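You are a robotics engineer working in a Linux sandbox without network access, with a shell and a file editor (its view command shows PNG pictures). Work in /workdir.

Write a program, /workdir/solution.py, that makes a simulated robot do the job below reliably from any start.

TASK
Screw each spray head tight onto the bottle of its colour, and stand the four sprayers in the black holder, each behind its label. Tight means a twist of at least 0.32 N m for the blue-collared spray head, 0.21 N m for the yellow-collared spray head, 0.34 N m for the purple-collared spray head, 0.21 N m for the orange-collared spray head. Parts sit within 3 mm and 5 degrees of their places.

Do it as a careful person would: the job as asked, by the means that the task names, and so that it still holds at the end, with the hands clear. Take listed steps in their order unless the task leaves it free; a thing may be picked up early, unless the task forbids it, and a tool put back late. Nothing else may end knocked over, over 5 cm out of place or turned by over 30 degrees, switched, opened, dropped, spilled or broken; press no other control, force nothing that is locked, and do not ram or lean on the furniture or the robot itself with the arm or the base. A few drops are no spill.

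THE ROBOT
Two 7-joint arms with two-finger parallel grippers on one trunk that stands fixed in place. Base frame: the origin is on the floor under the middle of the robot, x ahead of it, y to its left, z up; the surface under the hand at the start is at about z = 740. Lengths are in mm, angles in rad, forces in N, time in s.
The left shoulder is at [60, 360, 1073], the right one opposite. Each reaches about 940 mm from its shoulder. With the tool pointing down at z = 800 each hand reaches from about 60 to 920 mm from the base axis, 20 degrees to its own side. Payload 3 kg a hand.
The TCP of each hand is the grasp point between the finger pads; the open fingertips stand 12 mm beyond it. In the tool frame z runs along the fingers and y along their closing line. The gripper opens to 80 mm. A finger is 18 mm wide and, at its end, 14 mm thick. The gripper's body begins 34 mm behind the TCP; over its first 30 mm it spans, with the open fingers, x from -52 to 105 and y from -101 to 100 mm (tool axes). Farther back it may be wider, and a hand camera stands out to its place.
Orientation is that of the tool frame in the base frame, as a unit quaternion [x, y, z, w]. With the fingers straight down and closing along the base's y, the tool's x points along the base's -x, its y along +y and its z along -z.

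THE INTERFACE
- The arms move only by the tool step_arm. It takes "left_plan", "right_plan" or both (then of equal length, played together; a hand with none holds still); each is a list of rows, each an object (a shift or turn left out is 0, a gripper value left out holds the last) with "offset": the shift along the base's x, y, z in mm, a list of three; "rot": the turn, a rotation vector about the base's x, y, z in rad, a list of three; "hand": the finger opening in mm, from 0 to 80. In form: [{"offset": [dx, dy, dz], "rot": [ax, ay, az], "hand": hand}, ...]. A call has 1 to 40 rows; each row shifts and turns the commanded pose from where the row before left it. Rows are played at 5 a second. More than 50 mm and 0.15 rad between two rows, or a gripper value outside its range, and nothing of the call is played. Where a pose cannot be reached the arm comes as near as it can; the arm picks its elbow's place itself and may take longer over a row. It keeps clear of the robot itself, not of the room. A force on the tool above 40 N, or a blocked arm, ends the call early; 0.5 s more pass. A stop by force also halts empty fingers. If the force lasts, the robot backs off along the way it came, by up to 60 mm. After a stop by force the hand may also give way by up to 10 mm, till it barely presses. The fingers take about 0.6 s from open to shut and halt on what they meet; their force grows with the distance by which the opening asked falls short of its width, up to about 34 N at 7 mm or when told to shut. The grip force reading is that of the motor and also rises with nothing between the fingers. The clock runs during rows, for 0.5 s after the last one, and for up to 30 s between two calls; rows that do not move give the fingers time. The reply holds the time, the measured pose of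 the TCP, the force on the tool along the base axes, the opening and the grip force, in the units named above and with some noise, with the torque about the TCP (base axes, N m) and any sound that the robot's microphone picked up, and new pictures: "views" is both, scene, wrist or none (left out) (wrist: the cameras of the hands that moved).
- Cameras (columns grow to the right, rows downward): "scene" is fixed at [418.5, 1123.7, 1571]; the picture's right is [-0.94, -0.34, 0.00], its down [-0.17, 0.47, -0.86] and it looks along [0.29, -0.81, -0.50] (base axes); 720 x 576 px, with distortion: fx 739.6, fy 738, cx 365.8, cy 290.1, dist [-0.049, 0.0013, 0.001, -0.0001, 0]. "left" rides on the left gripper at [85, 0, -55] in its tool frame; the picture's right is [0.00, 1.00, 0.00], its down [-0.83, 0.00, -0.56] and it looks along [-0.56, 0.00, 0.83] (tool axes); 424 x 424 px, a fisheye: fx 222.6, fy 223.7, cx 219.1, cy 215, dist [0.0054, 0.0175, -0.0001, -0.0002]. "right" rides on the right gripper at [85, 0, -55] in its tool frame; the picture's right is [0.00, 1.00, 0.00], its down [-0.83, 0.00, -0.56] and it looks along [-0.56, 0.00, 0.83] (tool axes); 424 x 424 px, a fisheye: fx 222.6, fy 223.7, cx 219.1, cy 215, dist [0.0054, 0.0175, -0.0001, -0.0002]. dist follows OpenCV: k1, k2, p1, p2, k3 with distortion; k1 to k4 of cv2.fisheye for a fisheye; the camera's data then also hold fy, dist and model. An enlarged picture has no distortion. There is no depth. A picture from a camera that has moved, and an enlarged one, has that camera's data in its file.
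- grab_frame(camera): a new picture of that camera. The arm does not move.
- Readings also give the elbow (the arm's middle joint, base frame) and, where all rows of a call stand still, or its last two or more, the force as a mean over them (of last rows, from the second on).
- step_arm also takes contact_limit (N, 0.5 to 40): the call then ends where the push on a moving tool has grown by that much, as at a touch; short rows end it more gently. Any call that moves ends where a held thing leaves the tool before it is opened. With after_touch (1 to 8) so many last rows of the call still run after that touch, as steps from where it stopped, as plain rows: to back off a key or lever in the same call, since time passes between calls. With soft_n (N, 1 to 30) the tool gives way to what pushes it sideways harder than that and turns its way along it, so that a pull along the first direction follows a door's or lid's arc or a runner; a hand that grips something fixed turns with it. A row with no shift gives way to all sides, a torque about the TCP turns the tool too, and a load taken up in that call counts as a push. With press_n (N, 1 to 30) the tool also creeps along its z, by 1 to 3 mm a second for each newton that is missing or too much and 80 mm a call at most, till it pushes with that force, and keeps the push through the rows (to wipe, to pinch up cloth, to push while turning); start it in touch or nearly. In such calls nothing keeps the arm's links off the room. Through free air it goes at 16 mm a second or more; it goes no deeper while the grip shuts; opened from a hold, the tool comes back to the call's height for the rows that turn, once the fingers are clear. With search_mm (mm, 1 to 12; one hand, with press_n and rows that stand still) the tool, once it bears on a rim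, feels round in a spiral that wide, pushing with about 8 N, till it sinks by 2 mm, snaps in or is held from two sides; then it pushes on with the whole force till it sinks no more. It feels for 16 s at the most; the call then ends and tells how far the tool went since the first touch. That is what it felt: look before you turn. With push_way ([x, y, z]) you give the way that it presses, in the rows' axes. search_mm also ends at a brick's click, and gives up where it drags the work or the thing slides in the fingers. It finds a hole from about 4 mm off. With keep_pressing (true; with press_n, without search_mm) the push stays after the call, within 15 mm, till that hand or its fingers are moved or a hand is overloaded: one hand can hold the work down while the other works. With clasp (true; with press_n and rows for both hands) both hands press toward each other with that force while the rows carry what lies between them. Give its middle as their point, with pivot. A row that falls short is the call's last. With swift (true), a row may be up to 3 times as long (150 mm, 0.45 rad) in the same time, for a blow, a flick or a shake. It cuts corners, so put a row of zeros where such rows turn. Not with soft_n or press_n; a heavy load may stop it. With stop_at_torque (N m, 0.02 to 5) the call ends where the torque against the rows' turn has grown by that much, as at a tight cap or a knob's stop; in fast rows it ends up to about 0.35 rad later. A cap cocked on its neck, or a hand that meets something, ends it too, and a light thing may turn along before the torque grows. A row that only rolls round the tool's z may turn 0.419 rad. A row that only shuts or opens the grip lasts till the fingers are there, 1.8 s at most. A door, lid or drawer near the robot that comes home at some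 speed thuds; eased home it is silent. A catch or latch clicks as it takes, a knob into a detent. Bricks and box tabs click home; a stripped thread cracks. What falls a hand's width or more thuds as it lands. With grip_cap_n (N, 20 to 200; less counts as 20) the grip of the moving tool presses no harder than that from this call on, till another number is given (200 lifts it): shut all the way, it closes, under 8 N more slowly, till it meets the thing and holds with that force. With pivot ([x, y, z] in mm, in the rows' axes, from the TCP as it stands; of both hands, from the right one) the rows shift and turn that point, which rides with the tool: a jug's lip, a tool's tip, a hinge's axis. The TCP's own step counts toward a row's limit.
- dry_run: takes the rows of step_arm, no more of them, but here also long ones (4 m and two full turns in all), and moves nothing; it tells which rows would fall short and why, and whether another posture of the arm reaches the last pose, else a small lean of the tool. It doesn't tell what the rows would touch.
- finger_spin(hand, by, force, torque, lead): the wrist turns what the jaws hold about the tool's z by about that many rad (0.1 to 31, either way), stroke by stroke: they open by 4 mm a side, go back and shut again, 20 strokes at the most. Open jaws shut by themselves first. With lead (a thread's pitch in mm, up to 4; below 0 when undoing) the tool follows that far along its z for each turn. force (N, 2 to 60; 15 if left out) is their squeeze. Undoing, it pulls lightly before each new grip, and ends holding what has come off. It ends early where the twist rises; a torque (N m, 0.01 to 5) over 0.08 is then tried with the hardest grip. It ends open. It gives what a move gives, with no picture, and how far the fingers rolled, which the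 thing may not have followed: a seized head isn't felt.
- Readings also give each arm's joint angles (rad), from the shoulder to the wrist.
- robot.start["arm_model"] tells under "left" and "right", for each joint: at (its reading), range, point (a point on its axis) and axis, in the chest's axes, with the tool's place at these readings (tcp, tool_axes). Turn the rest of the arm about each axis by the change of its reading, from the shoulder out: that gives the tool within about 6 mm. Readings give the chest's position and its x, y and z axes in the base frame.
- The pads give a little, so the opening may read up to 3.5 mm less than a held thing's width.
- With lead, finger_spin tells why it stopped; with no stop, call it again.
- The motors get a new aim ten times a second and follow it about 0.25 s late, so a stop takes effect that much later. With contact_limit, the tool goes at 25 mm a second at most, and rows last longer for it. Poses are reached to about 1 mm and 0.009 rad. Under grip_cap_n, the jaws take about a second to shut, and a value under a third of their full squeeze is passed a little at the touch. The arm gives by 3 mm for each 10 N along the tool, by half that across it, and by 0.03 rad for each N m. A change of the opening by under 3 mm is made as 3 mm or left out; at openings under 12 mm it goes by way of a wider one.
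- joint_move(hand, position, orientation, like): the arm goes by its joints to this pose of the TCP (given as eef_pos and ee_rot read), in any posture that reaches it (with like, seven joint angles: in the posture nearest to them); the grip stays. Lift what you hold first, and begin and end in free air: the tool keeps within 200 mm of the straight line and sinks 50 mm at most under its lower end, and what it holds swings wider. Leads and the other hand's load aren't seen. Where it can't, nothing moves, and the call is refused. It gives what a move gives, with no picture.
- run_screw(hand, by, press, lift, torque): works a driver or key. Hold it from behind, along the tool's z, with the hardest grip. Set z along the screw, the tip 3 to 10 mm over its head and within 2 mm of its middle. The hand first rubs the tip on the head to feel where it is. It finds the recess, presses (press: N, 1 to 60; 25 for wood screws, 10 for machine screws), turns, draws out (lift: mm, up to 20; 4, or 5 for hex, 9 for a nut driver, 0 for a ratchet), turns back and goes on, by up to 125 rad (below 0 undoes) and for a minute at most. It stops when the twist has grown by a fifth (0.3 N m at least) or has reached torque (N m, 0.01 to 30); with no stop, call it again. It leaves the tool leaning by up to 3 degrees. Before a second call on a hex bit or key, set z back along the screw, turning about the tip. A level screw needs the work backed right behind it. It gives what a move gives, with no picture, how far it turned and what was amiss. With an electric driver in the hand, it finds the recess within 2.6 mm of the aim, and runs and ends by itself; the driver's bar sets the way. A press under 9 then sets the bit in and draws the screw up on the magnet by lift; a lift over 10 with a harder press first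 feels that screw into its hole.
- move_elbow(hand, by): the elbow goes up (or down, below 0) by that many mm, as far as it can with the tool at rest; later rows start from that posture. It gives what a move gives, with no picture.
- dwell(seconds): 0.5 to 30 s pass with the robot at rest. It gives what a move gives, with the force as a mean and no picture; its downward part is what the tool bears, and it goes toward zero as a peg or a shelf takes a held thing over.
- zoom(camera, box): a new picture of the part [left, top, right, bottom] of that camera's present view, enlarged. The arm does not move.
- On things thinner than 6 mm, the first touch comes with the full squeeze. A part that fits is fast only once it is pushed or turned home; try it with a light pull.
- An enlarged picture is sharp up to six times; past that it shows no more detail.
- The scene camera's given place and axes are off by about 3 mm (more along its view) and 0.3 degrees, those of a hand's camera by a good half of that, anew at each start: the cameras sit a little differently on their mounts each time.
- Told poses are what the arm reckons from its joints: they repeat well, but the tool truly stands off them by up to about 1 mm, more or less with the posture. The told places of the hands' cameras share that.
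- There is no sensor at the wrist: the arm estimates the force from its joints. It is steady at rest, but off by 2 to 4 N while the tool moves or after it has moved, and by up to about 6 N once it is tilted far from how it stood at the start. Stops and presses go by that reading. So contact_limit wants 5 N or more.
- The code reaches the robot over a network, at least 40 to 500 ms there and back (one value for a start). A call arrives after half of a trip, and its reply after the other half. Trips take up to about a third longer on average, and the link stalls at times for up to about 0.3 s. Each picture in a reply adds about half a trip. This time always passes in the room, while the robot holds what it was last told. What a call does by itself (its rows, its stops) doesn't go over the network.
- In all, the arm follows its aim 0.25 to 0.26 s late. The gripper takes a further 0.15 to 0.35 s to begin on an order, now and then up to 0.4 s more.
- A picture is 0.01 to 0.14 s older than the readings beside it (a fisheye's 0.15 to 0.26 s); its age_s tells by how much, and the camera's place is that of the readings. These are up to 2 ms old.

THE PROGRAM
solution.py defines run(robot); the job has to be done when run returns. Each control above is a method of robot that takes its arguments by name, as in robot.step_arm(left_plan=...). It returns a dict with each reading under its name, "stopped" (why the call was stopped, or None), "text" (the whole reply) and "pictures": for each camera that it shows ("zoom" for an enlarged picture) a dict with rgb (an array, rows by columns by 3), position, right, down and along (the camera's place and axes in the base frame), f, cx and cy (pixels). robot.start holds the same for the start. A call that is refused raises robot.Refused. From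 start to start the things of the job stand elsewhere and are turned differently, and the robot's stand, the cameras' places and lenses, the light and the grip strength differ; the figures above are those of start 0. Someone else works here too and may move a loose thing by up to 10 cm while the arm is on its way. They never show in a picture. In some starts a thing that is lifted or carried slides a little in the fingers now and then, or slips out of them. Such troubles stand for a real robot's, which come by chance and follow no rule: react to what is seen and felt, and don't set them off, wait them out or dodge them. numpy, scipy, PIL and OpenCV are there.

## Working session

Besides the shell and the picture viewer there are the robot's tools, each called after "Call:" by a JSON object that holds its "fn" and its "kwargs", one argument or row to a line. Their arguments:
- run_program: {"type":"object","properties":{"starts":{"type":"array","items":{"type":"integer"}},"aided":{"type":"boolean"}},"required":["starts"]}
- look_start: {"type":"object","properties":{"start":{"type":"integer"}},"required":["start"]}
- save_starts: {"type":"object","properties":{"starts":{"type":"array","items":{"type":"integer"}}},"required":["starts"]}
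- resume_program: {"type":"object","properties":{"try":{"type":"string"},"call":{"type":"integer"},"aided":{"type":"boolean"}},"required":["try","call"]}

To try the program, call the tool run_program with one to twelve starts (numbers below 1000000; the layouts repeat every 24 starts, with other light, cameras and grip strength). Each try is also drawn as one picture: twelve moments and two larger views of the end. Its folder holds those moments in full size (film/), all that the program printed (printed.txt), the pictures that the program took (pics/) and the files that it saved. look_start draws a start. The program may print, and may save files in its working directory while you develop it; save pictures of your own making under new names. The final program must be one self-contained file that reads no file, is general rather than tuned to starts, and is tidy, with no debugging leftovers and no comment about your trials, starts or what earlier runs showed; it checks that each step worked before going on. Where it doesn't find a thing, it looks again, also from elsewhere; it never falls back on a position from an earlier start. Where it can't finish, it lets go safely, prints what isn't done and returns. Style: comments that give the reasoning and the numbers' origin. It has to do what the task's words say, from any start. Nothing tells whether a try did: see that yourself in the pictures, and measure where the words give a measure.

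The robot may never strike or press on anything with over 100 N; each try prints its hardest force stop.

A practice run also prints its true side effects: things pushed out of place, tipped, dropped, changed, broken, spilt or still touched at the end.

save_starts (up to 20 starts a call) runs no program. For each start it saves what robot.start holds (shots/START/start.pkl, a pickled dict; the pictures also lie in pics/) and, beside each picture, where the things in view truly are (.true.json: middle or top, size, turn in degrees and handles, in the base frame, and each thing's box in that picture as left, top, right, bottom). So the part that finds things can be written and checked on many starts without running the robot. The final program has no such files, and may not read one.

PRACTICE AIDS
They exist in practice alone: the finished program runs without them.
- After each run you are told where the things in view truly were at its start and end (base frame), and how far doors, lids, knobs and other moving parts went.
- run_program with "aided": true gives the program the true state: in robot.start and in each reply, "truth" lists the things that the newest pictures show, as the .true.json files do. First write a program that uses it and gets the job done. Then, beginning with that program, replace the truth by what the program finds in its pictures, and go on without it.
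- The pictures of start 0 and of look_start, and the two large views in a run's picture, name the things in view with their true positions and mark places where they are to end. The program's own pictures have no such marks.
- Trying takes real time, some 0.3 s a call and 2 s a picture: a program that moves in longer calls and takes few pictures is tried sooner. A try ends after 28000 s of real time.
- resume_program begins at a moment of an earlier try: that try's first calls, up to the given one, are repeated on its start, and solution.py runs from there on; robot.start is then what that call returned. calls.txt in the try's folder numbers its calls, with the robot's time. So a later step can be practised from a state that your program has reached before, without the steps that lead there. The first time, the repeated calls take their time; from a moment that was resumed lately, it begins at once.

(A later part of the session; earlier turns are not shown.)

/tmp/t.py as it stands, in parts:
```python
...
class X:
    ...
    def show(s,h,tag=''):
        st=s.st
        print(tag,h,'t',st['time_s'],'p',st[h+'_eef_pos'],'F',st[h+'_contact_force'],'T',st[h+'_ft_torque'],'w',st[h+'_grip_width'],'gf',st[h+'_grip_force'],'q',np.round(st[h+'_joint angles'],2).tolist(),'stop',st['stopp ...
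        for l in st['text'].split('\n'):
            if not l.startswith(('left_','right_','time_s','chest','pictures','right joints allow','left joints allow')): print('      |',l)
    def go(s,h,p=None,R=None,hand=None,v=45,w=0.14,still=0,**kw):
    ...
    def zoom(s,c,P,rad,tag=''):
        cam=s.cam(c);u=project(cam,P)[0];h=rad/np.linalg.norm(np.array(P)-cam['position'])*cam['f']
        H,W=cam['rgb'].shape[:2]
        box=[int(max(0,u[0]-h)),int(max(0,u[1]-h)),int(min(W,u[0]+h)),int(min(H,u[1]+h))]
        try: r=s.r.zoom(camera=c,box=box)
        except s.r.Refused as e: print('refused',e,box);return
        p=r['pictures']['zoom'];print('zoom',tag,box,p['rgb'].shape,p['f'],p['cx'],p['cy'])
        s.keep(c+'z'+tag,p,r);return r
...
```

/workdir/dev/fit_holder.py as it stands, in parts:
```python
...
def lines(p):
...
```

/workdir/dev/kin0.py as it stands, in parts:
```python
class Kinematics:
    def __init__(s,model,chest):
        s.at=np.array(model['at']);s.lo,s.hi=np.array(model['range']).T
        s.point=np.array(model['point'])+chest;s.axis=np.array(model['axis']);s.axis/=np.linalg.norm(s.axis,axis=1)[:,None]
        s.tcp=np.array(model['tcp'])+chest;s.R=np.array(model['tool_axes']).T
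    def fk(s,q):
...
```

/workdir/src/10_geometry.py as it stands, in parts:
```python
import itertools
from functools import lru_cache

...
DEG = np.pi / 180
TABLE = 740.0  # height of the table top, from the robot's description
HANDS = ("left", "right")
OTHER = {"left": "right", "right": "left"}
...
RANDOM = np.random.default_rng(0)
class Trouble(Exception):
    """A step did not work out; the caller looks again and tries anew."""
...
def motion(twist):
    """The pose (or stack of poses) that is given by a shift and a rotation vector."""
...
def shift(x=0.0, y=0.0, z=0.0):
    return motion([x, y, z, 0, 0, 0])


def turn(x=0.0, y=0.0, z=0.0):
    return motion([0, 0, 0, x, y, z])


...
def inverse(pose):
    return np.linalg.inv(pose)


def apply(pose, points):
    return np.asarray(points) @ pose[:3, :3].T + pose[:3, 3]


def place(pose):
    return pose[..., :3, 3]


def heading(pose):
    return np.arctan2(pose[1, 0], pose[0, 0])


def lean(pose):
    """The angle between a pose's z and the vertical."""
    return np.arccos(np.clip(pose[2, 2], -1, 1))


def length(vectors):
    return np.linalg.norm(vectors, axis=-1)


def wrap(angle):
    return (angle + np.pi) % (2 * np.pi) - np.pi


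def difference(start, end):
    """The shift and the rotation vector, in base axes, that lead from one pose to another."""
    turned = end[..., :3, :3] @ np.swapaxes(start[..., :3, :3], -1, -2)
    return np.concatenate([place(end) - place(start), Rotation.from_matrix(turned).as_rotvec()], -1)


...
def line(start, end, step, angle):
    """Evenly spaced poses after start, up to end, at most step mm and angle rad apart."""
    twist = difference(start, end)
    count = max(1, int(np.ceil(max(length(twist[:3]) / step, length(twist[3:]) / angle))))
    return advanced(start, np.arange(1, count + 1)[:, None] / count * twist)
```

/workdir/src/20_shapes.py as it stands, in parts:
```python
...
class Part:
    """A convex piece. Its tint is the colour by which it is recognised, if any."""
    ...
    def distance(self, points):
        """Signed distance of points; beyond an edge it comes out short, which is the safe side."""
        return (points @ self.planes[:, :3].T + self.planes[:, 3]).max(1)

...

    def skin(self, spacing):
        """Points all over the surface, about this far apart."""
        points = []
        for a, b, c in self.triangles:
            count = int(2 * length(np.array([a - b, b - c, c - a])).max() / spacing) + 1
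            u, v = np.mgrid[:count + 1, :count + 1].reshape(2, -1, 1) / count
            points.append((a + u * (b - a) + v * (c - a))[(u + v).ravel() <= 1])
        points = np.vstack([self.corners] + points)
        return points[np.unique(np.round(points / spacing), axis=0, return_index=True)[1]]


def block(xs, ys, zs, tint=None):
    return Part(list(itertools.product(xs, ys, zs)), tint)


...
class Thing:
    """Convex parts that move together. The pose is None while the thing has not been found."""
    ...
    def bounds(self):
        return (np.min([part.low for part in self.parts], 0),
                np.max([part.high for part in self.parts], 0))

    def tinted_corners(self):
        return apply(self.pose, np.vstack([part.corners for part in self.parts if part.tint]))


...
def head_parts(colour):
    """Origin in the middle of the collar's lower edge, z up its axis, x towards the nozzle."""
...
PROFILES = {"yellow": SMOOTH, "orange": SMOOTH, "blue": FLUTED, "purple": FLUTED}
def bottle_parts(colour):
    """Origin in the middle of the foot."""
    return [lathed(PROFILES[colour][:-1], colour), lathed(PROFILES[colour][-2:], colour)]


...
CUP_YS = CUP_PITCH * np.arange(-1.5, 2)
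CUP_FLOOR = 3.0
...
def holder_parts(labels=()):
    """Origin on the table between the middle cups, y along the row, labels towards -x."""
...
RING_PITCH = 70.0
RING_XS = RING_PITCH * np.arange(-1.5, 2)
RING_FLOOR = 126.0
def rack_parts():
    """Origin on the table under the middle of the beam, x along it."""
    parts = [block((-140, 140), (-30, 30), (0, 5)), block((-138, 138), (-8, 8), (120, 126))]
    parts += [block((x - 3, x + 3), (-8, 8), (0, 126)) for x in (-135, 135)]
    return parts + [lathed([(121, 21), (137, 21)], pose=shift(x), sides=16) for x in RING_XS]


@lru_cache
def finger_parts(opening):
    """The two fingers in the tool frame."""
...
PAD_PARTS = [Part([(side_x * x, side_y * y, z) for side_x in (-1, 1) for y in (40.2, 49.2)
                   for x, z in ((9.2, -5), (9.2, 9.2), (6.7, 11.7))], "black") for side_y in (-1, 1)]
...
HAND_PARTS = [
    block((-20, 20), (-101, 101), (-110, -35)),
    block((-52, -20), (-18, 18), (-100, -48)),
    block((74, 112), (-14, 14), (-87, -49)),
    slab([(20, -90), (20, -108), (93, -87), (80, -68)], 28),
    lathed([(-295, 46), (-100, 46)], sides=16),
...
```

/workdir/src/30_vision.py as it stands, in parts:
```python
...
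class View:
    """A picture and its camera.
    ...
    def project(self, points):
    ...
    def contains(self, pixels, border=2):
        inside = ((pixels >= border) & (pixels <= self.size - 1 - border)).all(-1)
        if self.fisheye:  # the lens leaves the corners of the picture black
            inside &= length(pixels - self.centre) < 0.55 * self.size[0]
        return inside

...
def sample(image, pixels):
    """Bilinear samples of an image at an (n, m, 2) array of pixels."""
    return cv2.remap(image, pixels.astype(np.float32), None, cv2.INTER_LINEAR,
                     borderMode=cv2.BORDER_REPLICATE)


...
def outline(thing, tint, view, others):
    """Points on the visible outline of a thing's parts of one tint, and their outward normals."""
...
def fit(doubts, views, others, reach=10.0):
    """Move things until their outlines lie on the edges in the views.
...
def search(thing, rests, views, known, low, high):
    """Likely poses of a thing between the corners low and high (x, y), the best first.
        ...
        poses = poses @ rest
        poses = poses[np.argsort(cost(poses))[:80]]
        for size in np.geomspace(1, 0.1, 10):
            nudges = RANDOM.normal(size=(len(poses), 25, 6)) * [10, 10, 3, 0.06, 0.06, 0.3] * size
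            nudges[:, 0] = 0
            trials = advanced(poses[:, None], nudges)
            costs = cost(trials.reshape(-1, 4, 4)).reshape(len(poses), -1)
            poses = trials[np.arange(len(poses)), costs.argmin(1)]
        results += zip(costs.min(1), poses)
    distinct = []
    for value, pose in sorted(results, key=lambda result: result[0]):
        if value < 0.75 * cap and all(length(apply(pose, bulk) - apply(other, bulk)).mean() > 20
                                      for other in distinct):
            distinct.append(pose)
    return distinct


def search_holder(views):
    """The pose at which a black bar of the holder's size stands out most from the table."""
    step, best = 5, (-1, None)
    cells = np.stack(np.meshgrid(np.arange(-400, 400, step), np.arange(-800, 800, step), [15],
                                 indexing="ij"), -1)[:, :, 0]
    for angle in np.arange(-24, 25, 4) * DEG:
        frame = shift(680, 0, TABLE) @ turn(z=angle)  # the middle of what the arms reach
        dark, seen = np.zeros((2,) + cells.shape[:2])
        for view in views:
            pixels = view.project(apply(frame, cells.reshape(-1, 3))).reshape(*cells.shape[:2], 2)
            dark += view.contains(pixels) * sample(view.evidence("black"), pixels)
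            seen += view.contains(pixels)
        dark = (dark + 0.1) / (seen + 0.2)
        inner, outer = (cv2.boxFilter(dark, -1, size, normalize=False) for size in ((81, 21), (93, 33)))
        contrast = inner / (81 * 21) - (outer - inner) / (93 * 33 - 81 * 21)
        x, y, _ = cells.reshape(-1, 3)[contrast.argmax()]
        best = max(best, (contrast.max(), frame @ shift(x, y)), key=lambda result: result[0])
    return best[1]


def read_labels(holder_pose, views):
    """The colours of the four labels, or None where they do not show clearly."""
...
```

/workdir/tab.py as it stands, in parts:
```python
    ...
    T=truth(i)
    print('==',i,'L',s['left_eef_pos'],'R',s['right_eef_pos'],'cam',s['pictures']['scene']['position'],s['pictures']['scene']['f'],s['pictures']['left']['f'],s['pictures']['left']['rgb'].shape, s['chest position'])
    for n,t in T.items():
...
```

```bash
cd /workdir && python3 - <<'EOF'
s=open('src/30_vision.py').read()
a=s.index('        results += zip(costs.min(1), poses)');b=s.index('def search_holder')
s=s[:a]+'''        # Each way of resting gets its say: the rating alone does not tell them apart well.
        distinct = []
        for value, pose in sorted(zip(costs.min(1), poses), key=lambda result: result[0]):
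            if value < 0.8 * cap and all(length(apply(pose, bulk) - apply(other, bulk)).mean() > 25
                                         for _, other in distinct):
                distinct.append((value, pose))
        results += distinct[:2]
    return [pose for _, pose in sorted(results, key=lambda result: result[0])]


'''+s[b:]
s+='''

def edge_strength(thing, views, others):
    """The mean contrast along a white thing's outline, give or take 3 mm."""
    contrasts = [np.zeros(1)]
    for view in views:
        points, normals = outline(thing, None, view, others)
        if len(points):
            across = points[:, None] + np.arange(-3, 4)[:, None] * normals[:, None]
            colours = sample(view.rgb, view.project(across.reshape(-1, 3)).reshape(-1, 7, 2))
            contrasts.append(np.minimum(np.ptp(colours, axis=1).max(1), 0.12))
    return np.concatenate(contrasts).mean()
'''
open('src/30_vision.py','w').write(s)
s=open('src/20_shapes.py').read()
s=s.replace('''    def skin(self, spacing):''','''    @lru_cache(maxsize=None)
    def skin(self, spacing):''')
s=s.replace('''    def tinted_corners(self):
        return apply(self.pose, np.vstack([part.corners for part in self.parts if part.tint]))
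''','''    def skin(self, spacing=4):
        return np.vstack([part.skin(spacing) for part in self.parts])

    def ball(self):
        """The middle and the radius of a ball round the tinted parts."""
        corners = np.vstack([part.corners for part in self.parts if part.tint])
        middle = (corners.min(0) + corners.max(0)) / 2
        return apply(self.pose, middle), length(corners - middle).max()
''')
s=s.replace('''@lru_cache
def finger_parts''','''# The bench top in the holder's frame, as its two corners. A wall rises from its far edge.
BENCH = np.array([(-300, -365, 0), (228, 335, 0)])


def room_parts():
    """The table tops, the wall, and what stands on the tables either side, in the holder's frame."""
    (_, right, _), (far, left, _) = BENCH
    return [block((-700, far), (-1500, 1500), (-100, 0)),
            block((far - 5, far + 200), (-1500, 1500), (-100, 1500)),
            block((-700, far), (left + 40, 1500), (0, 90)),
            block((-700, far), (-1500, right - 150), (0, 260)),
            block((40, far), (-1500, right - 10), (0, 30))]


@lru_cache
def finger_parts''')
open('src/20_shapes.py','w').write(s)
EOF
cat > src/25_things.py <<'EOF'


# ---------------------------------------------------------------------------------------------
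# The loose things and how they can be held
# ---------------------------------------------------------------------------------------------

DOWN = turn(y=np.pi)  # the tool with its fingers down and its camera towards -x
ROLLS = (np.eye(4), turn(z=np.pi))  # the two ways round in which the jaws can close
SHROUD = 52.0  # height of the middle of a head's flat-sided top over its collar's edge
SLIPPED_ON = 8.0  # a collar drops this far over the neck before the threads meet,
SEATED = 12.0  # and sits this far over it, about one turn later, when it is home

# pose: the tool in the thing's frame; width: of the thing there; opening: of the jaws before.
Grasp = namedtuple("Grasp", "pose width opening penalty")


def tilted(degrees):
    """The tool pointing down and leaning this far towards -x, about its closing line."""
    return turn(y=-degrees * DEG) @ DOWN


def shroud_grasps(base=0.0, tilts=(0,), rolls=ROLLS):
    """From above by the flat sides of the head, well behind the trigger."""
    return [Grasp(shift(z=base + SHROUD) @ tilted(tilt) @ roll, 14.4, 40, abs(tilt) / 400)
            for tilt in tilts for roll in rolls]


def flank_grasps(point, width, opening, tilts, swings, closing=90):
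    """From either flank of a head; the jaws close across its axis, or along it with closing 0."""
    return [Grasp(shift(*point) @ turn(x=side * 90 * DEG) @ turn(z=closing * DEG)
                  @ turn(x=swing * DEG) @ tilted(tilt) @ roll,
                  width, opening, (abs(tilt) + abs(swing)) / 300)
            for side in (-1, 1) for tilt in tilts for swing in swings for roll in ROLLS]


def round_grasps(height, width, opening, tilts):
    """From all round a bottle."""
    return [Grasp(shift(z=height) @ turn(z=side * DEG) @ tilted(tilt) @ roll, width, opening, tilt / 400)
            for side in range(0, 360, 20) for tilt in tilts for roll in ROLLS]


class Head(Thing):
    """Hangs in a ring of the rack, or lies on a flank with its tube 10 degrees up."""

    rests = [shift(z=TABLE + RING_FLOOR)] + [shift(z=TABLE + 18.5) @ turn(x=side * 100 * DEG)
                                             for side in (-1, 1)]

    def __init__(self, colour):
        super().__init__(f"{colour} head", head_parts(colour))


class Bottle(Thing):
    rests = [shift(z=TABLE), shift(z=TABLE + 44) @ turn(x=98 * DEG)]

    def __init__(self, colour):
        super().__init__(f"{colour} bottle", bottle_parts(colour))
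        self.height = PROFILES[colour][-1][0]

    def grasps(self):
        """By the neck, with the fingertips just short of the shoulder."""
        return round_grasps(self.height - 2, 27, 56, (0, 20, 35, 50, 65))


class Sprayer(Thing):
    """A bottle with its head on, in the bottle's frame with x towards the nozzle."""

    rests = Bottle.rests[:1] + [Bottle.rests[1] @ turn(z=a * DEG) for a in (-20, 45, 135, 200)]

    def __init__(self, colour, pose):
        super().__init__(f"{colour} sprayer", [], pose)
        self.colour, self.height, self.tight = colour, PROFILES[colour][-1][0], False
        self.seat(SLIPPED_ON)

    def seat(self, depth):
        """Put the collar this far down over the neck."""
        self.collar = self.height - depth
        self.parts = bottle_parts(self.colour) + [Part(part.corners + [0, 0, self.collar], part.tint)
                                                  for part in head_parts(self.colour)]

    def grasps(self):
        if upright(self):
            return shroud_grasps(self.collar, (0, 15, 30, -15, -30))
        return flank_grasps((0, 0, self.collar + 6), 33.5, 46, (-20, 0, 20), (-40, -20, 0, 20, 40))


def upright(thing):
    return lean(thing.pose) < 20 * DEG
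EOF
sed -i 's/^from functools import lru_cache/from collections import namedtuple\nfrom functools import lru_cache/' src/10_geometry.py
cat > src/40_planning.py <<'EOF'


# ---------------------------------------------------------------------------------------------
# Reaching and keeping clear
# ---------------------------------------------------------------------------------------------

class Kinematics:
    """One arm, from the robot's own model of it. Works on whole stacks of poses at once."""

    def __init__(self, start, hand):
        model = start["arm_model"][hand]
        chest, self.tool = np.eye(4), np.eye(4)
        chest[:3] = np.c_[np.transpose(start["chest axes"]), start["chest position"]]
        self.tool[:3] = np.c_[np.transpose(model["tool_axes"]), model["tcp"]]
        self.tool = chest @ self.tool
        self.points = apply(chest, model["point"])
        self.axes = np.array(model["axis"]) @ chest[:3, :3].T
        self.at = np.array(model["at"])
        self.low, self.high = np.array(model["range"]).T
        self.low[3] = 0.55  # the elbow's offset makes the arm straight at 0.47 rad already

    def forward(self, joints):
        """The tool's poses, and a point on each joint's axis and its direction."""
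        pose = np.tile(np.eye(4), (len(joints), 1, 1))
        points, axes = np.empty((2, len(joints), 7, 3))
        for i, (point, axis) in enumerate(zip(self.points, self.axes)):
            points[:, i], axes[:, i] = pose[:, :3, :3] @ point + place(pose), pose[:, :3, :3] @ axis
            swing = Rotation.from_rotvec(np.outer(joints[:, i] - self.at[i], axis)).as_matrix()
            pose[:, :3, :3] = pose[:, :3, :3] @ swing
            pose[:, :3, 3] = points[:, i] - pose[:, :3, :3] @ point
        return pose @ self.tool, points, axes

    def solve(self, poses):
        """Elbow-up joint angles, and their slack (rad) to the nearest limit; -1 if out of reach."""
        poses = np.reshape(poses, (-1, 4, 4))
        joints = np.tile([0, 0.2, 0, 1.9, 0, 1.0, 0], (len(poses), 1))
        wrist = place(poses) - 200 * poses[:, :3, 2] - self.points[0]
        joints[:, 0] = np.arctan2(wrist[:, 1], wrist[:, 0])
        rest = Rotation.from_matrix((inverse(self.forward(joints)[0]) @ poses)[:, :3, :3]).as_quat()
        joints[:, 6] = 2 * np.arctan2(rest[:, 2], rest[:, 3])
        scale = np.array([1 / 300] * 3 + [1] * 3)  # 300 mm weigh as much as one radian
        for step in range(30):
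            now, points, axes = self.forward(joints)
            error = difference(now, poses) * scale
            transposed = np.concatenate([np.cross(axes, place(now)[:, None] - points), axes], 2) * scale
            jacobian = np.swapaxes(transposed, 1, 2)
            # The spare joint is spent on staying away from the limits, with the elbow up.
            wish = 0.4 * (np.exp(3 * (self.low - joints)) - np.exp(3 * (joints - self.high)))
            wish[:, 2] -= 0.1 * joints[:, 2]
            wish[:, 6] = 0
            wish = wish[..., None] * (step < 24)
            change = (wish + transposed @ np.linalg.solve(jacobian @ transposed + 2e-3 * np.eye(6),
                                                          error[..., None] - jacobian @ wish))[..., 0]
            joints += change / np.maximum(1, abs(change).max(1, keepdims=True) / 0.4)
            joints[:, :6] = np.clip(joints, self.low, self.high)[:, :6]
        middle = (self.low[6] + self.high[6]) / 2
        joints[:, 6] = middle + wrap(joints[:, 6] - middle)
        slack = np.minimum(joints - self.low, self.high - joints).min(1)
        return joints, np.where(length(error) < 0.01, slack, -1.0)

    def forearm(self, joints):
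        """The middles of balls of FOREARM_RADIUS that cover the forearm and the wrist's hinge."""
        _, points, axes = self.forward(np.atleast_2d(joints))
        elbow, wrist = points[:, 3], points[:, 4]
        return np.vstack([wrist + share * (elbow - wrist) for share in np.linspace(0, 1, 8)]
                         + [wrist + side * 55 * axes[:, 5] for side in (-1, 1)])


FOREARM_RADIUS = 55.0
AMPLE = 40.0  # gaps beyond this many mm are not worked out


class Obstacles:
    """Things as they stand now, ready for measuring gaps."""

    def __init__(self, things):
        self.entries = []
        for thing in things:
            corners = apply(thing.pose, list(itertools.product(*zip(*thing.bounds()))))
            self.entries.append((corners.min(0), corners.max(0), inverse(thing.pose), thing.parts))

    def gap(self, points, radius=0.0):
        """The least gap between the things and balls round these points."""
        nearest = AMPLE + radius
        if not len(points):
            return AMPLE
        columns = np.ascontiguousarray(points.T)
        least, most = columns.min(1), columns.max(1)
        for low, high, back, parts in self.entries:
            reach = max(nearest, 0)
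            if (least > high + reach).any() or (most < low - reach).any():
                continue
            local = back[:3, :3] @ within(columns, low - reach, high + reach) + back[:3, 3:]
            for part in parts if local.size else ():
                near = within(local, part.low - max(nearest, 0), part.high + max(nearest, 0))
                if near.size:
                    nearest = min(nearest, part.distance(near.T).min())
        return nearest - radius


def within(columns, low, high):
    return columns[:, ((columns > low[:, None]) & (columns < high[:, None])).all(0)]


@lru_cache
def hand_skin(opening):
    return np.vstack([part.skin(4) for part in finger_parts(opening)]
                     + [part.skin(6) for part in HAND_PARTS])


class Leg:
    """The ways from one pose of a hand to another, turning one way round.

    A state is the tool's place, how much of the turn is done, and a further turn for wriggling
    out of a corner. All are in mm: turns count by how far they swing a point LEVER mm out.
    """

    LEVER = 150.0

    def __init__(self, start, goal, long_way, clouds, obstacles):
        self.start, self.clouds, self.obstacles = start, clouds, obstacles
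        quaternion = Rotation.from_rotvec(difference(start, goal)[3:]).as_quat()
        self.yaw = wrap(2 * np.arctan2(quaternion[2], quaternion[3]))
        self.tilt = difference(start, turn(z=-self.yaw) @ goal)[3:]
        self.yaw -= long_way * np.copysign(2 * np.pi, self.yaw)
        self.swing = self.LEVER * (abs(self.yaw) + length(self.tilt)) + 1e-6
        self.ends = np.array([[*place(start), 0, 0, 0, 0], [*place(goal), self.swing, 0, 0, 0]])
        self.end_gaps = np.array([self.gaps(end) for end in self.ends])

    def pose(self, state):
        share = state[3] / self.swing
        extra, yaw, tilt = motion([[0, 0, 0, *state[4:] / self.LEVER], [0, 0, 0, 0, 0, share * self.yaw],
                                   [0, 0, 0, *share * self.tilt]])
        pose = extra @ yaw @ tilt @ self.start
        pose[:3, 3] = state[:3]
        return pose

    def gaps(self, state):
        pose = self.pose(state)
        return np.array([self.obstacles.gap(apply(pose, cloud)) for cloud in self.clouds])

    def advance(self, state, target, margin):
        """The farthest free state on the straight way from state to target."""
        while length(target - state) > 1e-6:
            step = min(1, max(3, 0.8 * margin) / length(target - state))
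            ahead = state + step * (target - state)
            # The ends are as tight as they are; the full margin is asked for only away from them.
            away = np.maximum(length(self.ends - ahead) - 10, 0)[:, None]
            if (self.gaps(ahead) < np.minimum(margin, (self.end_gaps - 1 + 0.15 * away).min(0))).any():
                return state
            state = ahead
        return target

    def free(self, states, margin):
        return all(self.advance(a, b, margin) is b for a, b in zip(states, states[1:]))

    def over(self, rise):
        """Up, across at this much over the higher end, and down."""
        raised = self.ends.copy()
        raised[:, 2] = self.ends[:, 2].max() + rise
        return [self.ends[0], raised[0], raised[1], self.ends[1]]

    def detour(self, first, last, spread, margin, rounds):
        """States from first to last round the obstacles, by two random trees; None if none found."""
        trees = [[[first]], [[last]]]  # each node is kept as the whole path that leads to it
        for i in range(rounds):
            growing, waiting = trees[::-1] if i % 4 == 3 else trees
            path = growing[int(len(growing) * RANDOM.random() ** 0.5)]
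            stride = spread * RANDOM.normal(size=7) * (RANDOM.random(7) < 0.6)
            reached = self.advance(path[-1], path[-1] + stride, margin)
            if reached is path[-1]:
                continue
            growing.append(path + [reached])
            other = min(waiting, key=lambda branch: length(branch[-1] - reached))
            if self.free([reached, other[-1]], margin):
                states = growing[-1] + other[::-1]
                return self.shortened(states if growing is trees[0] else states[::-1], margin)
        return None

    def shortened(self, states, margin):
        if len(states) < 3:
            return states
        jump = next(i for i in range(len(states) - 1, 0, -1)
                    if i == 1 or self.free([states[0], states[i]], margin))
        return states[:1] + self.shortened(states[jump:], margin)

    def stretches(self, states):
        """For each straight stretch, poses along it that are near enough to be joined by lines."""
        return [[self.pose(state) for state in np.linspace(a, b, int(length(b - a) / 60) + 2)[1:]]
                for a, b in zip(states, states[1:]) if length(b - a) > 0.01]

    def ways(self, keep_low):
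        """Free ways, each as its stretches and its margin in mm, the roomiest first."""
        if keep_low:
            # A bottle that is let slip from low down stays on its foot.
            for rise in (0, 35):
                start, first, last, goal = self.over(rise)
                if self.free([start, first], 4) and self.free([last, goal], 4):
                    states = ([first, last] if self.free([first, last], 10) else
                              self.detour(first, last, np.array([90, 90, 0, 50, 0, 0, 0]), 10, 60))
                    if states:
                        yield self.stretches([start] + states + [goal]), 10
        for margin in (25, 12, 4):
            for states in [self.over(0), list(self.ends)] + [self.over(rise) for rise in (50, 120, 220)]:
                if self.free(states, margin):
                    yield self.stretches(states), margin

    def wriggles(self):
        """Ways out of a corner, for where no plain way is free."""
        for _ in range(3):
            states = self.detour(*self.ends, np.array([40, 40, 40, 0, 40, 40, 60]), 4, 1000)
            if states:
                yield self.stretches(states), 4
EOF
cat > src/50_cell.py <<'EOF'


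# ---------------------------------------------------------------------------------------------
# The robot's hands
# ---------------------------------------------------------------------------------------------

ROW_TURN = 0.145  # rad; a row may turn 0.15
TOUCH = 7.0  # N; the force reading wanders by up to 4 N while the tool moves


class Hands:
    """Moves and readings. A hand's load is the thing that it holds and the tool's pose on it."""

    def __init__(self, robot):
        self.robot, self.state = robot, robot.start
        self.arms = {hand: Kinematics(robot.start, hand) for hand in HANDS}
        self.loads = {}

    def pose(self, hand):
        pose = shift(*self.state[f"{hand}_eef_pos"])
        pose[:3, :3] = Rotation.from_quat(self.state[f"{hand}_ee_rot"]).as_matrix()
        return pose

    def opening(self, hand):
        return self.state[f"{hand}_grip_width"]

    def joints(self, hand):
        return np.array(self.state[f"{hand}_joint angles"])

    def body(self, hand):
        return Thing(hand, finger_parts(round(self.opening(hand))) + HAND_PARTS, self.pose(hand))

    def load(self, hand):
        return self.loads[hand][0] if hand in self.loads else None

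    def attach(self, hand, thing):
        """From now on the thing, where it is believed to be, moves with the hand."""
        self.loads[hand] = thing, inverse(thing.pose) @ self.pose(hand)

    def holding_at(self, hand, pose):
        """The tool's pose that brings its load to this pose."""
        return pose @ self.loads[hand][1]

    def rows(self, hand, poses):
        poses = np.array([self.pose(hand), *poses])
        return [{"offset": twist[:3].tolist(), "rot": twist[3:].tolist()}
                for twist in difference(poses[:-1], poses[1:])]

    def play(self, hand, rows, **options):
        """Play rows; returns why they were stopped, or None."""
        for first in range(0, len(rows), 40):
            self.state = self.robot.step_arm(**{f"{hand}_plan": rows[first:first + 40]}, **options)
            if self.state["stopped"]:
                break
        for holder, (thing, hold) in list(self.loads.items()):
            thing.pose = self.pose(holder) @ inverse(hold)
            if self.opening(holder) < 1.0:  # even a tube keeps the jaws 2 mm apart
                del self.loads[holder]
                raise Trouble(f"the {thing.name} slipped out of the {holder} hand")
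        return self.state["stopped"]

    def follow(self, hand, stretches, step, **options):
        """Go through the poses at step mm a row, pausing after each stretch to keep its corner."""
        poses = [self.pose(hand)]
        for stretch in stretches:
            for pose in stretch:
                poses += list(line(poses[-1], pose, step, min(ROW_TURN, step / Leg.LEVER)))
            poses += poses[-1:] * 2
        return self.play(hand, self.rows(hand, poses[1:]), **options)

    def move(self, hand, goal, step=20, within=1.5, **options):
        """Go straight to a pose, and make up for what the arm falls short."""
        for _ in range(3):
            miss = difference(self.pose(hand), goal)
            if length(miss[:3]) < within and length(miss[3:]) < within / 100:
                return
            stopped = self.follow(hand, [[goal]], step, **options)
            if stopped:
                raise Trouble(stopped)
        if length(place(self.pose(hand)) - place(goal)) > 3 + within:
            raise Trouble(f"the {hand} hand does not get to its place")

    def lower(self, hand, depth):
        """Go down gently by depth at most; returns whether something was touched."""
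        return bool(self.play(hand, [{"offset": [0, 0, -1.5]}] * int(depth / 1.5), contact_limit=5))

    def grip(self, hand, opening):
        """Work the jaws; the still rows cover the gripper's delay."""
        self.play(hand, [{"hand": float(opening)}, {}, {}])

    def in_reach(self, hand, poses):
        """Whether the robot says that it can go through these poses."""
        poses = poses[::-(len(poses) // 40 + 1)][::-1]
        try:
            reply = self.robot.dry_run(**{f"{hand}_plan": self.rows(hand, poses)})
        except self.robot.Refused:
            return False
        return "fall short" not in reply["text"]


# ---------------------------------------------------------------------------------------------
# The work cell: where things are, and getting about among them
# ---------------------------------------------------------------------------------------------

# Standard deviations (mm, rad) of what is known of a pose before a look.
FLAT = [30, 30, 0.3, 1e-3, 1e-3, 0.2]  # standing on a level surface
LOOSE = [20, 20, 20, 0.3, 0.3, 0.3]
HANGING = [20, 20, 1, 0.03, 0.03, 0.3]
HELD = [4, 1, 4, 0.05, 0.15, 0.05]  # in the tool frame, where the pads fix y
MATCHED = 0.65  # a thing in its true pose matches about 0.9 of its outline, in a false one 0.4


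def gaze(eye, target):
    """The tool's pose that puts its camera at eye, aimed at target, with the fingers below."""
    x, y, z = np.subtract(target, eye)
    # The camera sits at (85, 0, -55) in the tool frame and is turned 34 degrees to the fingers.
    tilt = np.arctan2(np.hypot(x, y), -z) / DEG - 34
    return shift(*eye) @ turn(z=np.arctan2(y, x)) @ tilted(tilt) @ shift(-85, 0, 55)


class Cell:
    def __init__(self, robot):
        self.robot, self.hands = robot, Hands(robot)
        self.holder, self.rack = Thing("holder", holder_parts()), Thing("rack", rack_parts())
        self.room = Thing("room", room_parts())
        self.labels = None
        self.loose = []
        self.white = {camera: np.ones(3) for camera in (*HANDS, "scene")}
        self.corrections = {hand: np.zeros(3) for hand in HANDS}
        self.start_poses = {hand: self.hands.pose(hand) for hand in HANDS}

    def known(self, *but):
        return [thing for thing in (self.holder, self.rack, *self.loose)
                if thing.pose is not None and thing not in but]

    def in_sight(self):
        return self.known() + [self.hands.body(hand) for hand in HANDS]

    def cup(self, colour):
        return self.holder.pose @ shift(y=CUP_YS[self.labels.index(colour)], z=CUP_FLOOR)

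    # Pictures

    def view(self, camera, picture):
        if camera == "scene":  # its 3 mm and 0.3 degrees come to 8 mm at the table
            return View(picture, self.white[camera], camera, camera, 8.0)
        tool = self.hands.pose(camera)
        return View(picture, self.white[camera], camera, (camera, *np.round(place(tool))), 0.8,
                    tool[:3, :3] @ self.corrections[camera])

    def overview(self, cameras=(*HANDS, "scene")):
        return [self.view(camera, self.robot.grab_frame(camera=camera)["pictures"][camera])
                for camera in cameras]

    def close_ups(self, cameras, point, radius):
        """Enlarged views of a ball, from those of the cameras that have it in their picture."""
        views = []
        for camera in cameras:
            # A hand's camera sees the point now as it saw this other one at the start.
            lens = View(self.robot.start["pictures"][camera], 1, camera, camera, 0)
            seen = point if camera == "scene" else apply(
                self.start_poses[camera] @ inverse(self.hands.pose(camera)), point)
            pixel = lens.project(seen)[0]
            if lens.contains(pixel, 15):
                half = np.clip(radius * lens.focal[0] / length(seen - lens.eye), lens.size[0] / 12, 140)
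                pixel = np.clip(pixel, half, lens.size - half)
                box = [int(edge) for edge in (*pixel - half, *pixel + half)]
                views.append(self.view(camera, self.robot.zoom(camera=camera, box=box)["pictures"]["zoom"]))
        return views

    def balance(self):
        """Take the white of each camera from the bench, the palest thing in front of the robot."""
        spots = [(x, y, TABLE) for x in range(480, 860, 10) for y in range(-260, 100, 10)]
        for view in self.overview():
            pixels = view.project(spots)
            colours = sample(view.rgb, pixels[view.contains(pixels)][None])[0]
            pale = colours.min(1) >= np.percentile(colours.min(1), 60)
            self.white[view.camera] = self.white[view.camera] * np.median(colours[pale], 0)

    def calibrate(self, hand):
        """Find how the camera sits on its mount from where it sees the open fingers' pads."""
        tool = self.hands.pose(hand)
        pads = Thing("pads", PAD_PARTS, tool)
        views = [view for y in (-45, 45) for view in self.close_ups([hand], apply(tool, (0, y, 3)), 24)]
        for view in views:
            view.doubt = 1e-3
        if fit({pads: (tool, [5, 5, 5, 1e-4, 1e-4, 1e-4])}, views, [], 5)[pads] < MATCHED:
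            return False
        self.corrections[hand] = self.corrections[hand] - place(inverse(tool) @ pads.pose)
        return True

    # Finding things

    def doubt(self, thing):
        """What is known of a thing's pose before a look; an upright bottle is set level for it."""
        for hand in HANDS:
            if self.hands.load(hand) is thing:
                return self.hands.pose(hand), HELD
        if thing is self.holder:
            return thing.pose, [30, 30, 0.3, 1e-3, 1e-3, 0.01]
        x, y, z = place(thing.pose)
        if isinstance(thing, Head):
            if upright(thing) and abs(z - TABLE - RING_FLOOR) < 10:
                thing.pose = shift(x, y, TABLE + RING_FLOOR) @ turn(z=heading(thing.pose))
                return thing.pose, HANGING
        elif lean(thing.pose) < 7 * DEG and abs(z - TABLE) < 10:
            in_cup = (abs(apply(inverse(self.holder.pose), (x, y, z))[:2]) < (50, 200)).all()
            thing.pose = shift(x, y, TABLE + in_cup * CUP_FLOOR) @ turn(z=heading(thing.pose))
            return thing.pose, FLAT
        return thing.pose, LOOSE

    def match(self, things, views, reach=10.0):
        """Fit things to the views; returns the worst share of matched outline among them."""
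        doubts = {thing: self.doubt(thing) for thing in things}
        return min(fit(doubts, views, self.in_sight(), reach).values()) if views else 0.0

    def best_match(self, thing, guesses, views):
        """Leave the thing in the best pose that the guesses lead to; returns how well it matches."""
        best = (0.0, None)
        for guess in guesses:
            thing.pose = guess
            fit({thing: (guess, LOOSE)}, views, self.in_sight(), 20)
            best = max(best, (self.match([thing], views), thing.pose), key=lambda result: result[0])
        share, thing.pose = best
        return share

    def find(self, thing, views):
        """Search the bench and its borders for a thing; its pose is None if it does not show."""
        low, high = apply(self.holder.pose, BENCH + [(-40, -110, 0), (-22, 90, 0)])[:, :2]
        guesses = search(thing, thing.rests, views, self.known(thing), low, high)
        if not isinstance(thing, Head) and self.best_match(thing, guesses, views) > 0.8:
            return True
        tried = []
        for guess in guesses:
            thing.pose = guess
            middle, radius = thing.ball()
            if any(length(middle - other) < 40 for other in tried):
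                continue
            tried.append(middle)
            close = self.close_ups((*HANDS, "scene"), middle, radius + 45)
            corners = np.clip(middle[:2] + [[-radius - 70], [radius + 70]], low, high)
            nearby = search(thing, thing.rests, close, self.known(thing), *corners) if close else []
            if self.best_match(thing, nearby, close) > MATCHED:
                return True
        thing.pose = None
        return False

    def find_holder(self, views):
        self.holder.pose = search_holder(views)
        fit({self.holder: (self.holder.pose, FLAT)}, views, self.in_sight(), 20)
        self.labels = read_labels(self.holder.pose, views)
        self.holder.parts = holder_parts(self.labels or ())
        self.room.pose = self.holder.pose = self.holder.pose if self.labels else None

    def find_rack(self):
        """The white rack hardly shows on the white bench, but the heads that hang in it do."""
        spots = np.array([place(thing.pose) for thing in self.known()
                          if isinstance(thing, Head) and upright(thing)])
        if not len(spots):
            return
        spots = spots[np.argsort(spots[:, 0])]
        along = spots[-1] - spots[0] if len(spots) > 1 else self.holder.pose[:3, 0]
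        rings = np.round(length(spots - spots[0]) / RING_PITCH)
        middle = shift(*spots.mean(0)[:2], TABLE) @ turn(z=np.arctan2(along[1], along[0]))
        # With an end ring empty, the edges tell which end that is.
        options = [middle @ shift(-RING_XS[0] - RING_PITCH * (first + rings.mean()))
                   for first in range(max(1, len(RING_XS) - int(rings[-1])))]
        views = self.close_ups((*HANDS, "scene"), spots.mean(0) - (0, 0, 60), 200) if options[1:] else []
        self.rack.pose = None
        self.rack.pose = max(options, key=lambda pose: edge_strength(
            Thing("rack", self.rack.parts, pose), views, self.in_sight()))

    # Getting about

    def obstacles(self, *but, hand=None):
        """All that is known, but for some things; with hand given, the other hand as well."""
        things = self.known(*but) + ([self.room] if self.room.pose is not None else [])
        return Obstacles(things + ([self.hands.body(OTHER[hand])] if hand else []))

    def routes(self, hand, start, roll, goal, clouds, obstacles, keep_low=False):
        """Ways from start, where the wrist has this roll, to goal that the whole arm can go."""
        arm = self.hands.arms[hand]

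        def workable(stretches):
            joints, slack = arm.solve(sum(stretches, []))
            # A jump of the wrist's roll means that the way leads across its stop.
            return (slack.min() > 0 and abs(np.diff(joints[:, 6], prepend=roll)).max() < 2.5
                    and obstacles.gap(arm.forearm(joints), FOREARM_RADIUS) > 0)

        def roll_jump(leg):
            joints, _ = arm.solve([start] + sum(leg.stretches(leg.ends), []))
            return abs(np.diff(joints[:, 6], prepend=roll)).max()

        legs = [Leg(start, goal, long_way, clouds, obstacles) for long_way in (False, True)]
        legs = [leg for leg in legs if roll_jump(leg) < 2.5]
        ways = itertools.chain(*[leg.ways(keep_low) for leg in legs], *[leg.wriggles() for leg in legs[:1]])
        return (way for way in ways if workable(way[0]))

    def travel(self, hand, goal):
        """Take a hand and its load to a pose, clear of everything."""
        hands, load = self.hands, self.hands.load(hand)
        start = hands.pose(hand)
        if length(difference(start, goal) * [1, 1, 1, 100, 100, 100]) < 5:
            return
        clouds = [hand_skin(round(hands.opening(hand)))]
        if load:
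            clouds.append(apply(inverse(start) @ load.pose, load.skin()))
        keep_low = isinstance(load, (Bottle, Sprayer)) and upright(load)
        for stretches, margin in self.routes(hand, start, hands.joints(hand)[6], goal, clouds,
                                             self.obstacles(load, hand=hand), keep_low):
            if hands.in_reach(hand, sum(stretches, [])):
                stopped = hands.follow(hand, stretches, min(2 * margin, 30 if load else 45))
                if stopped:
                    raise Trouble(stopped)
                hands.move(hand, goal, within=3)
                return
        raise Trouble(f"the {hand} hand finds no way to {place(goal).round()}")

    def stand_by(self, hand, *spots):
        """Park a hand on its own side of where the other will work, watching that place."""
        spots = np.array(spots)
        target = np.r_[spots.mean(0)[:2], TABLE + 120]
        side = 1 if hand == "left" else -1
        # 380 mm leave room for both wrists; and a hand stays on its own side of the robot.
        y = side * max((side * spots[:, 1]).max() + 380, 150)
        self.travel(hand, gaze((min(target[0], 500), y, TABLE + 430), target))
EOF
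```

```text
(no output)
```

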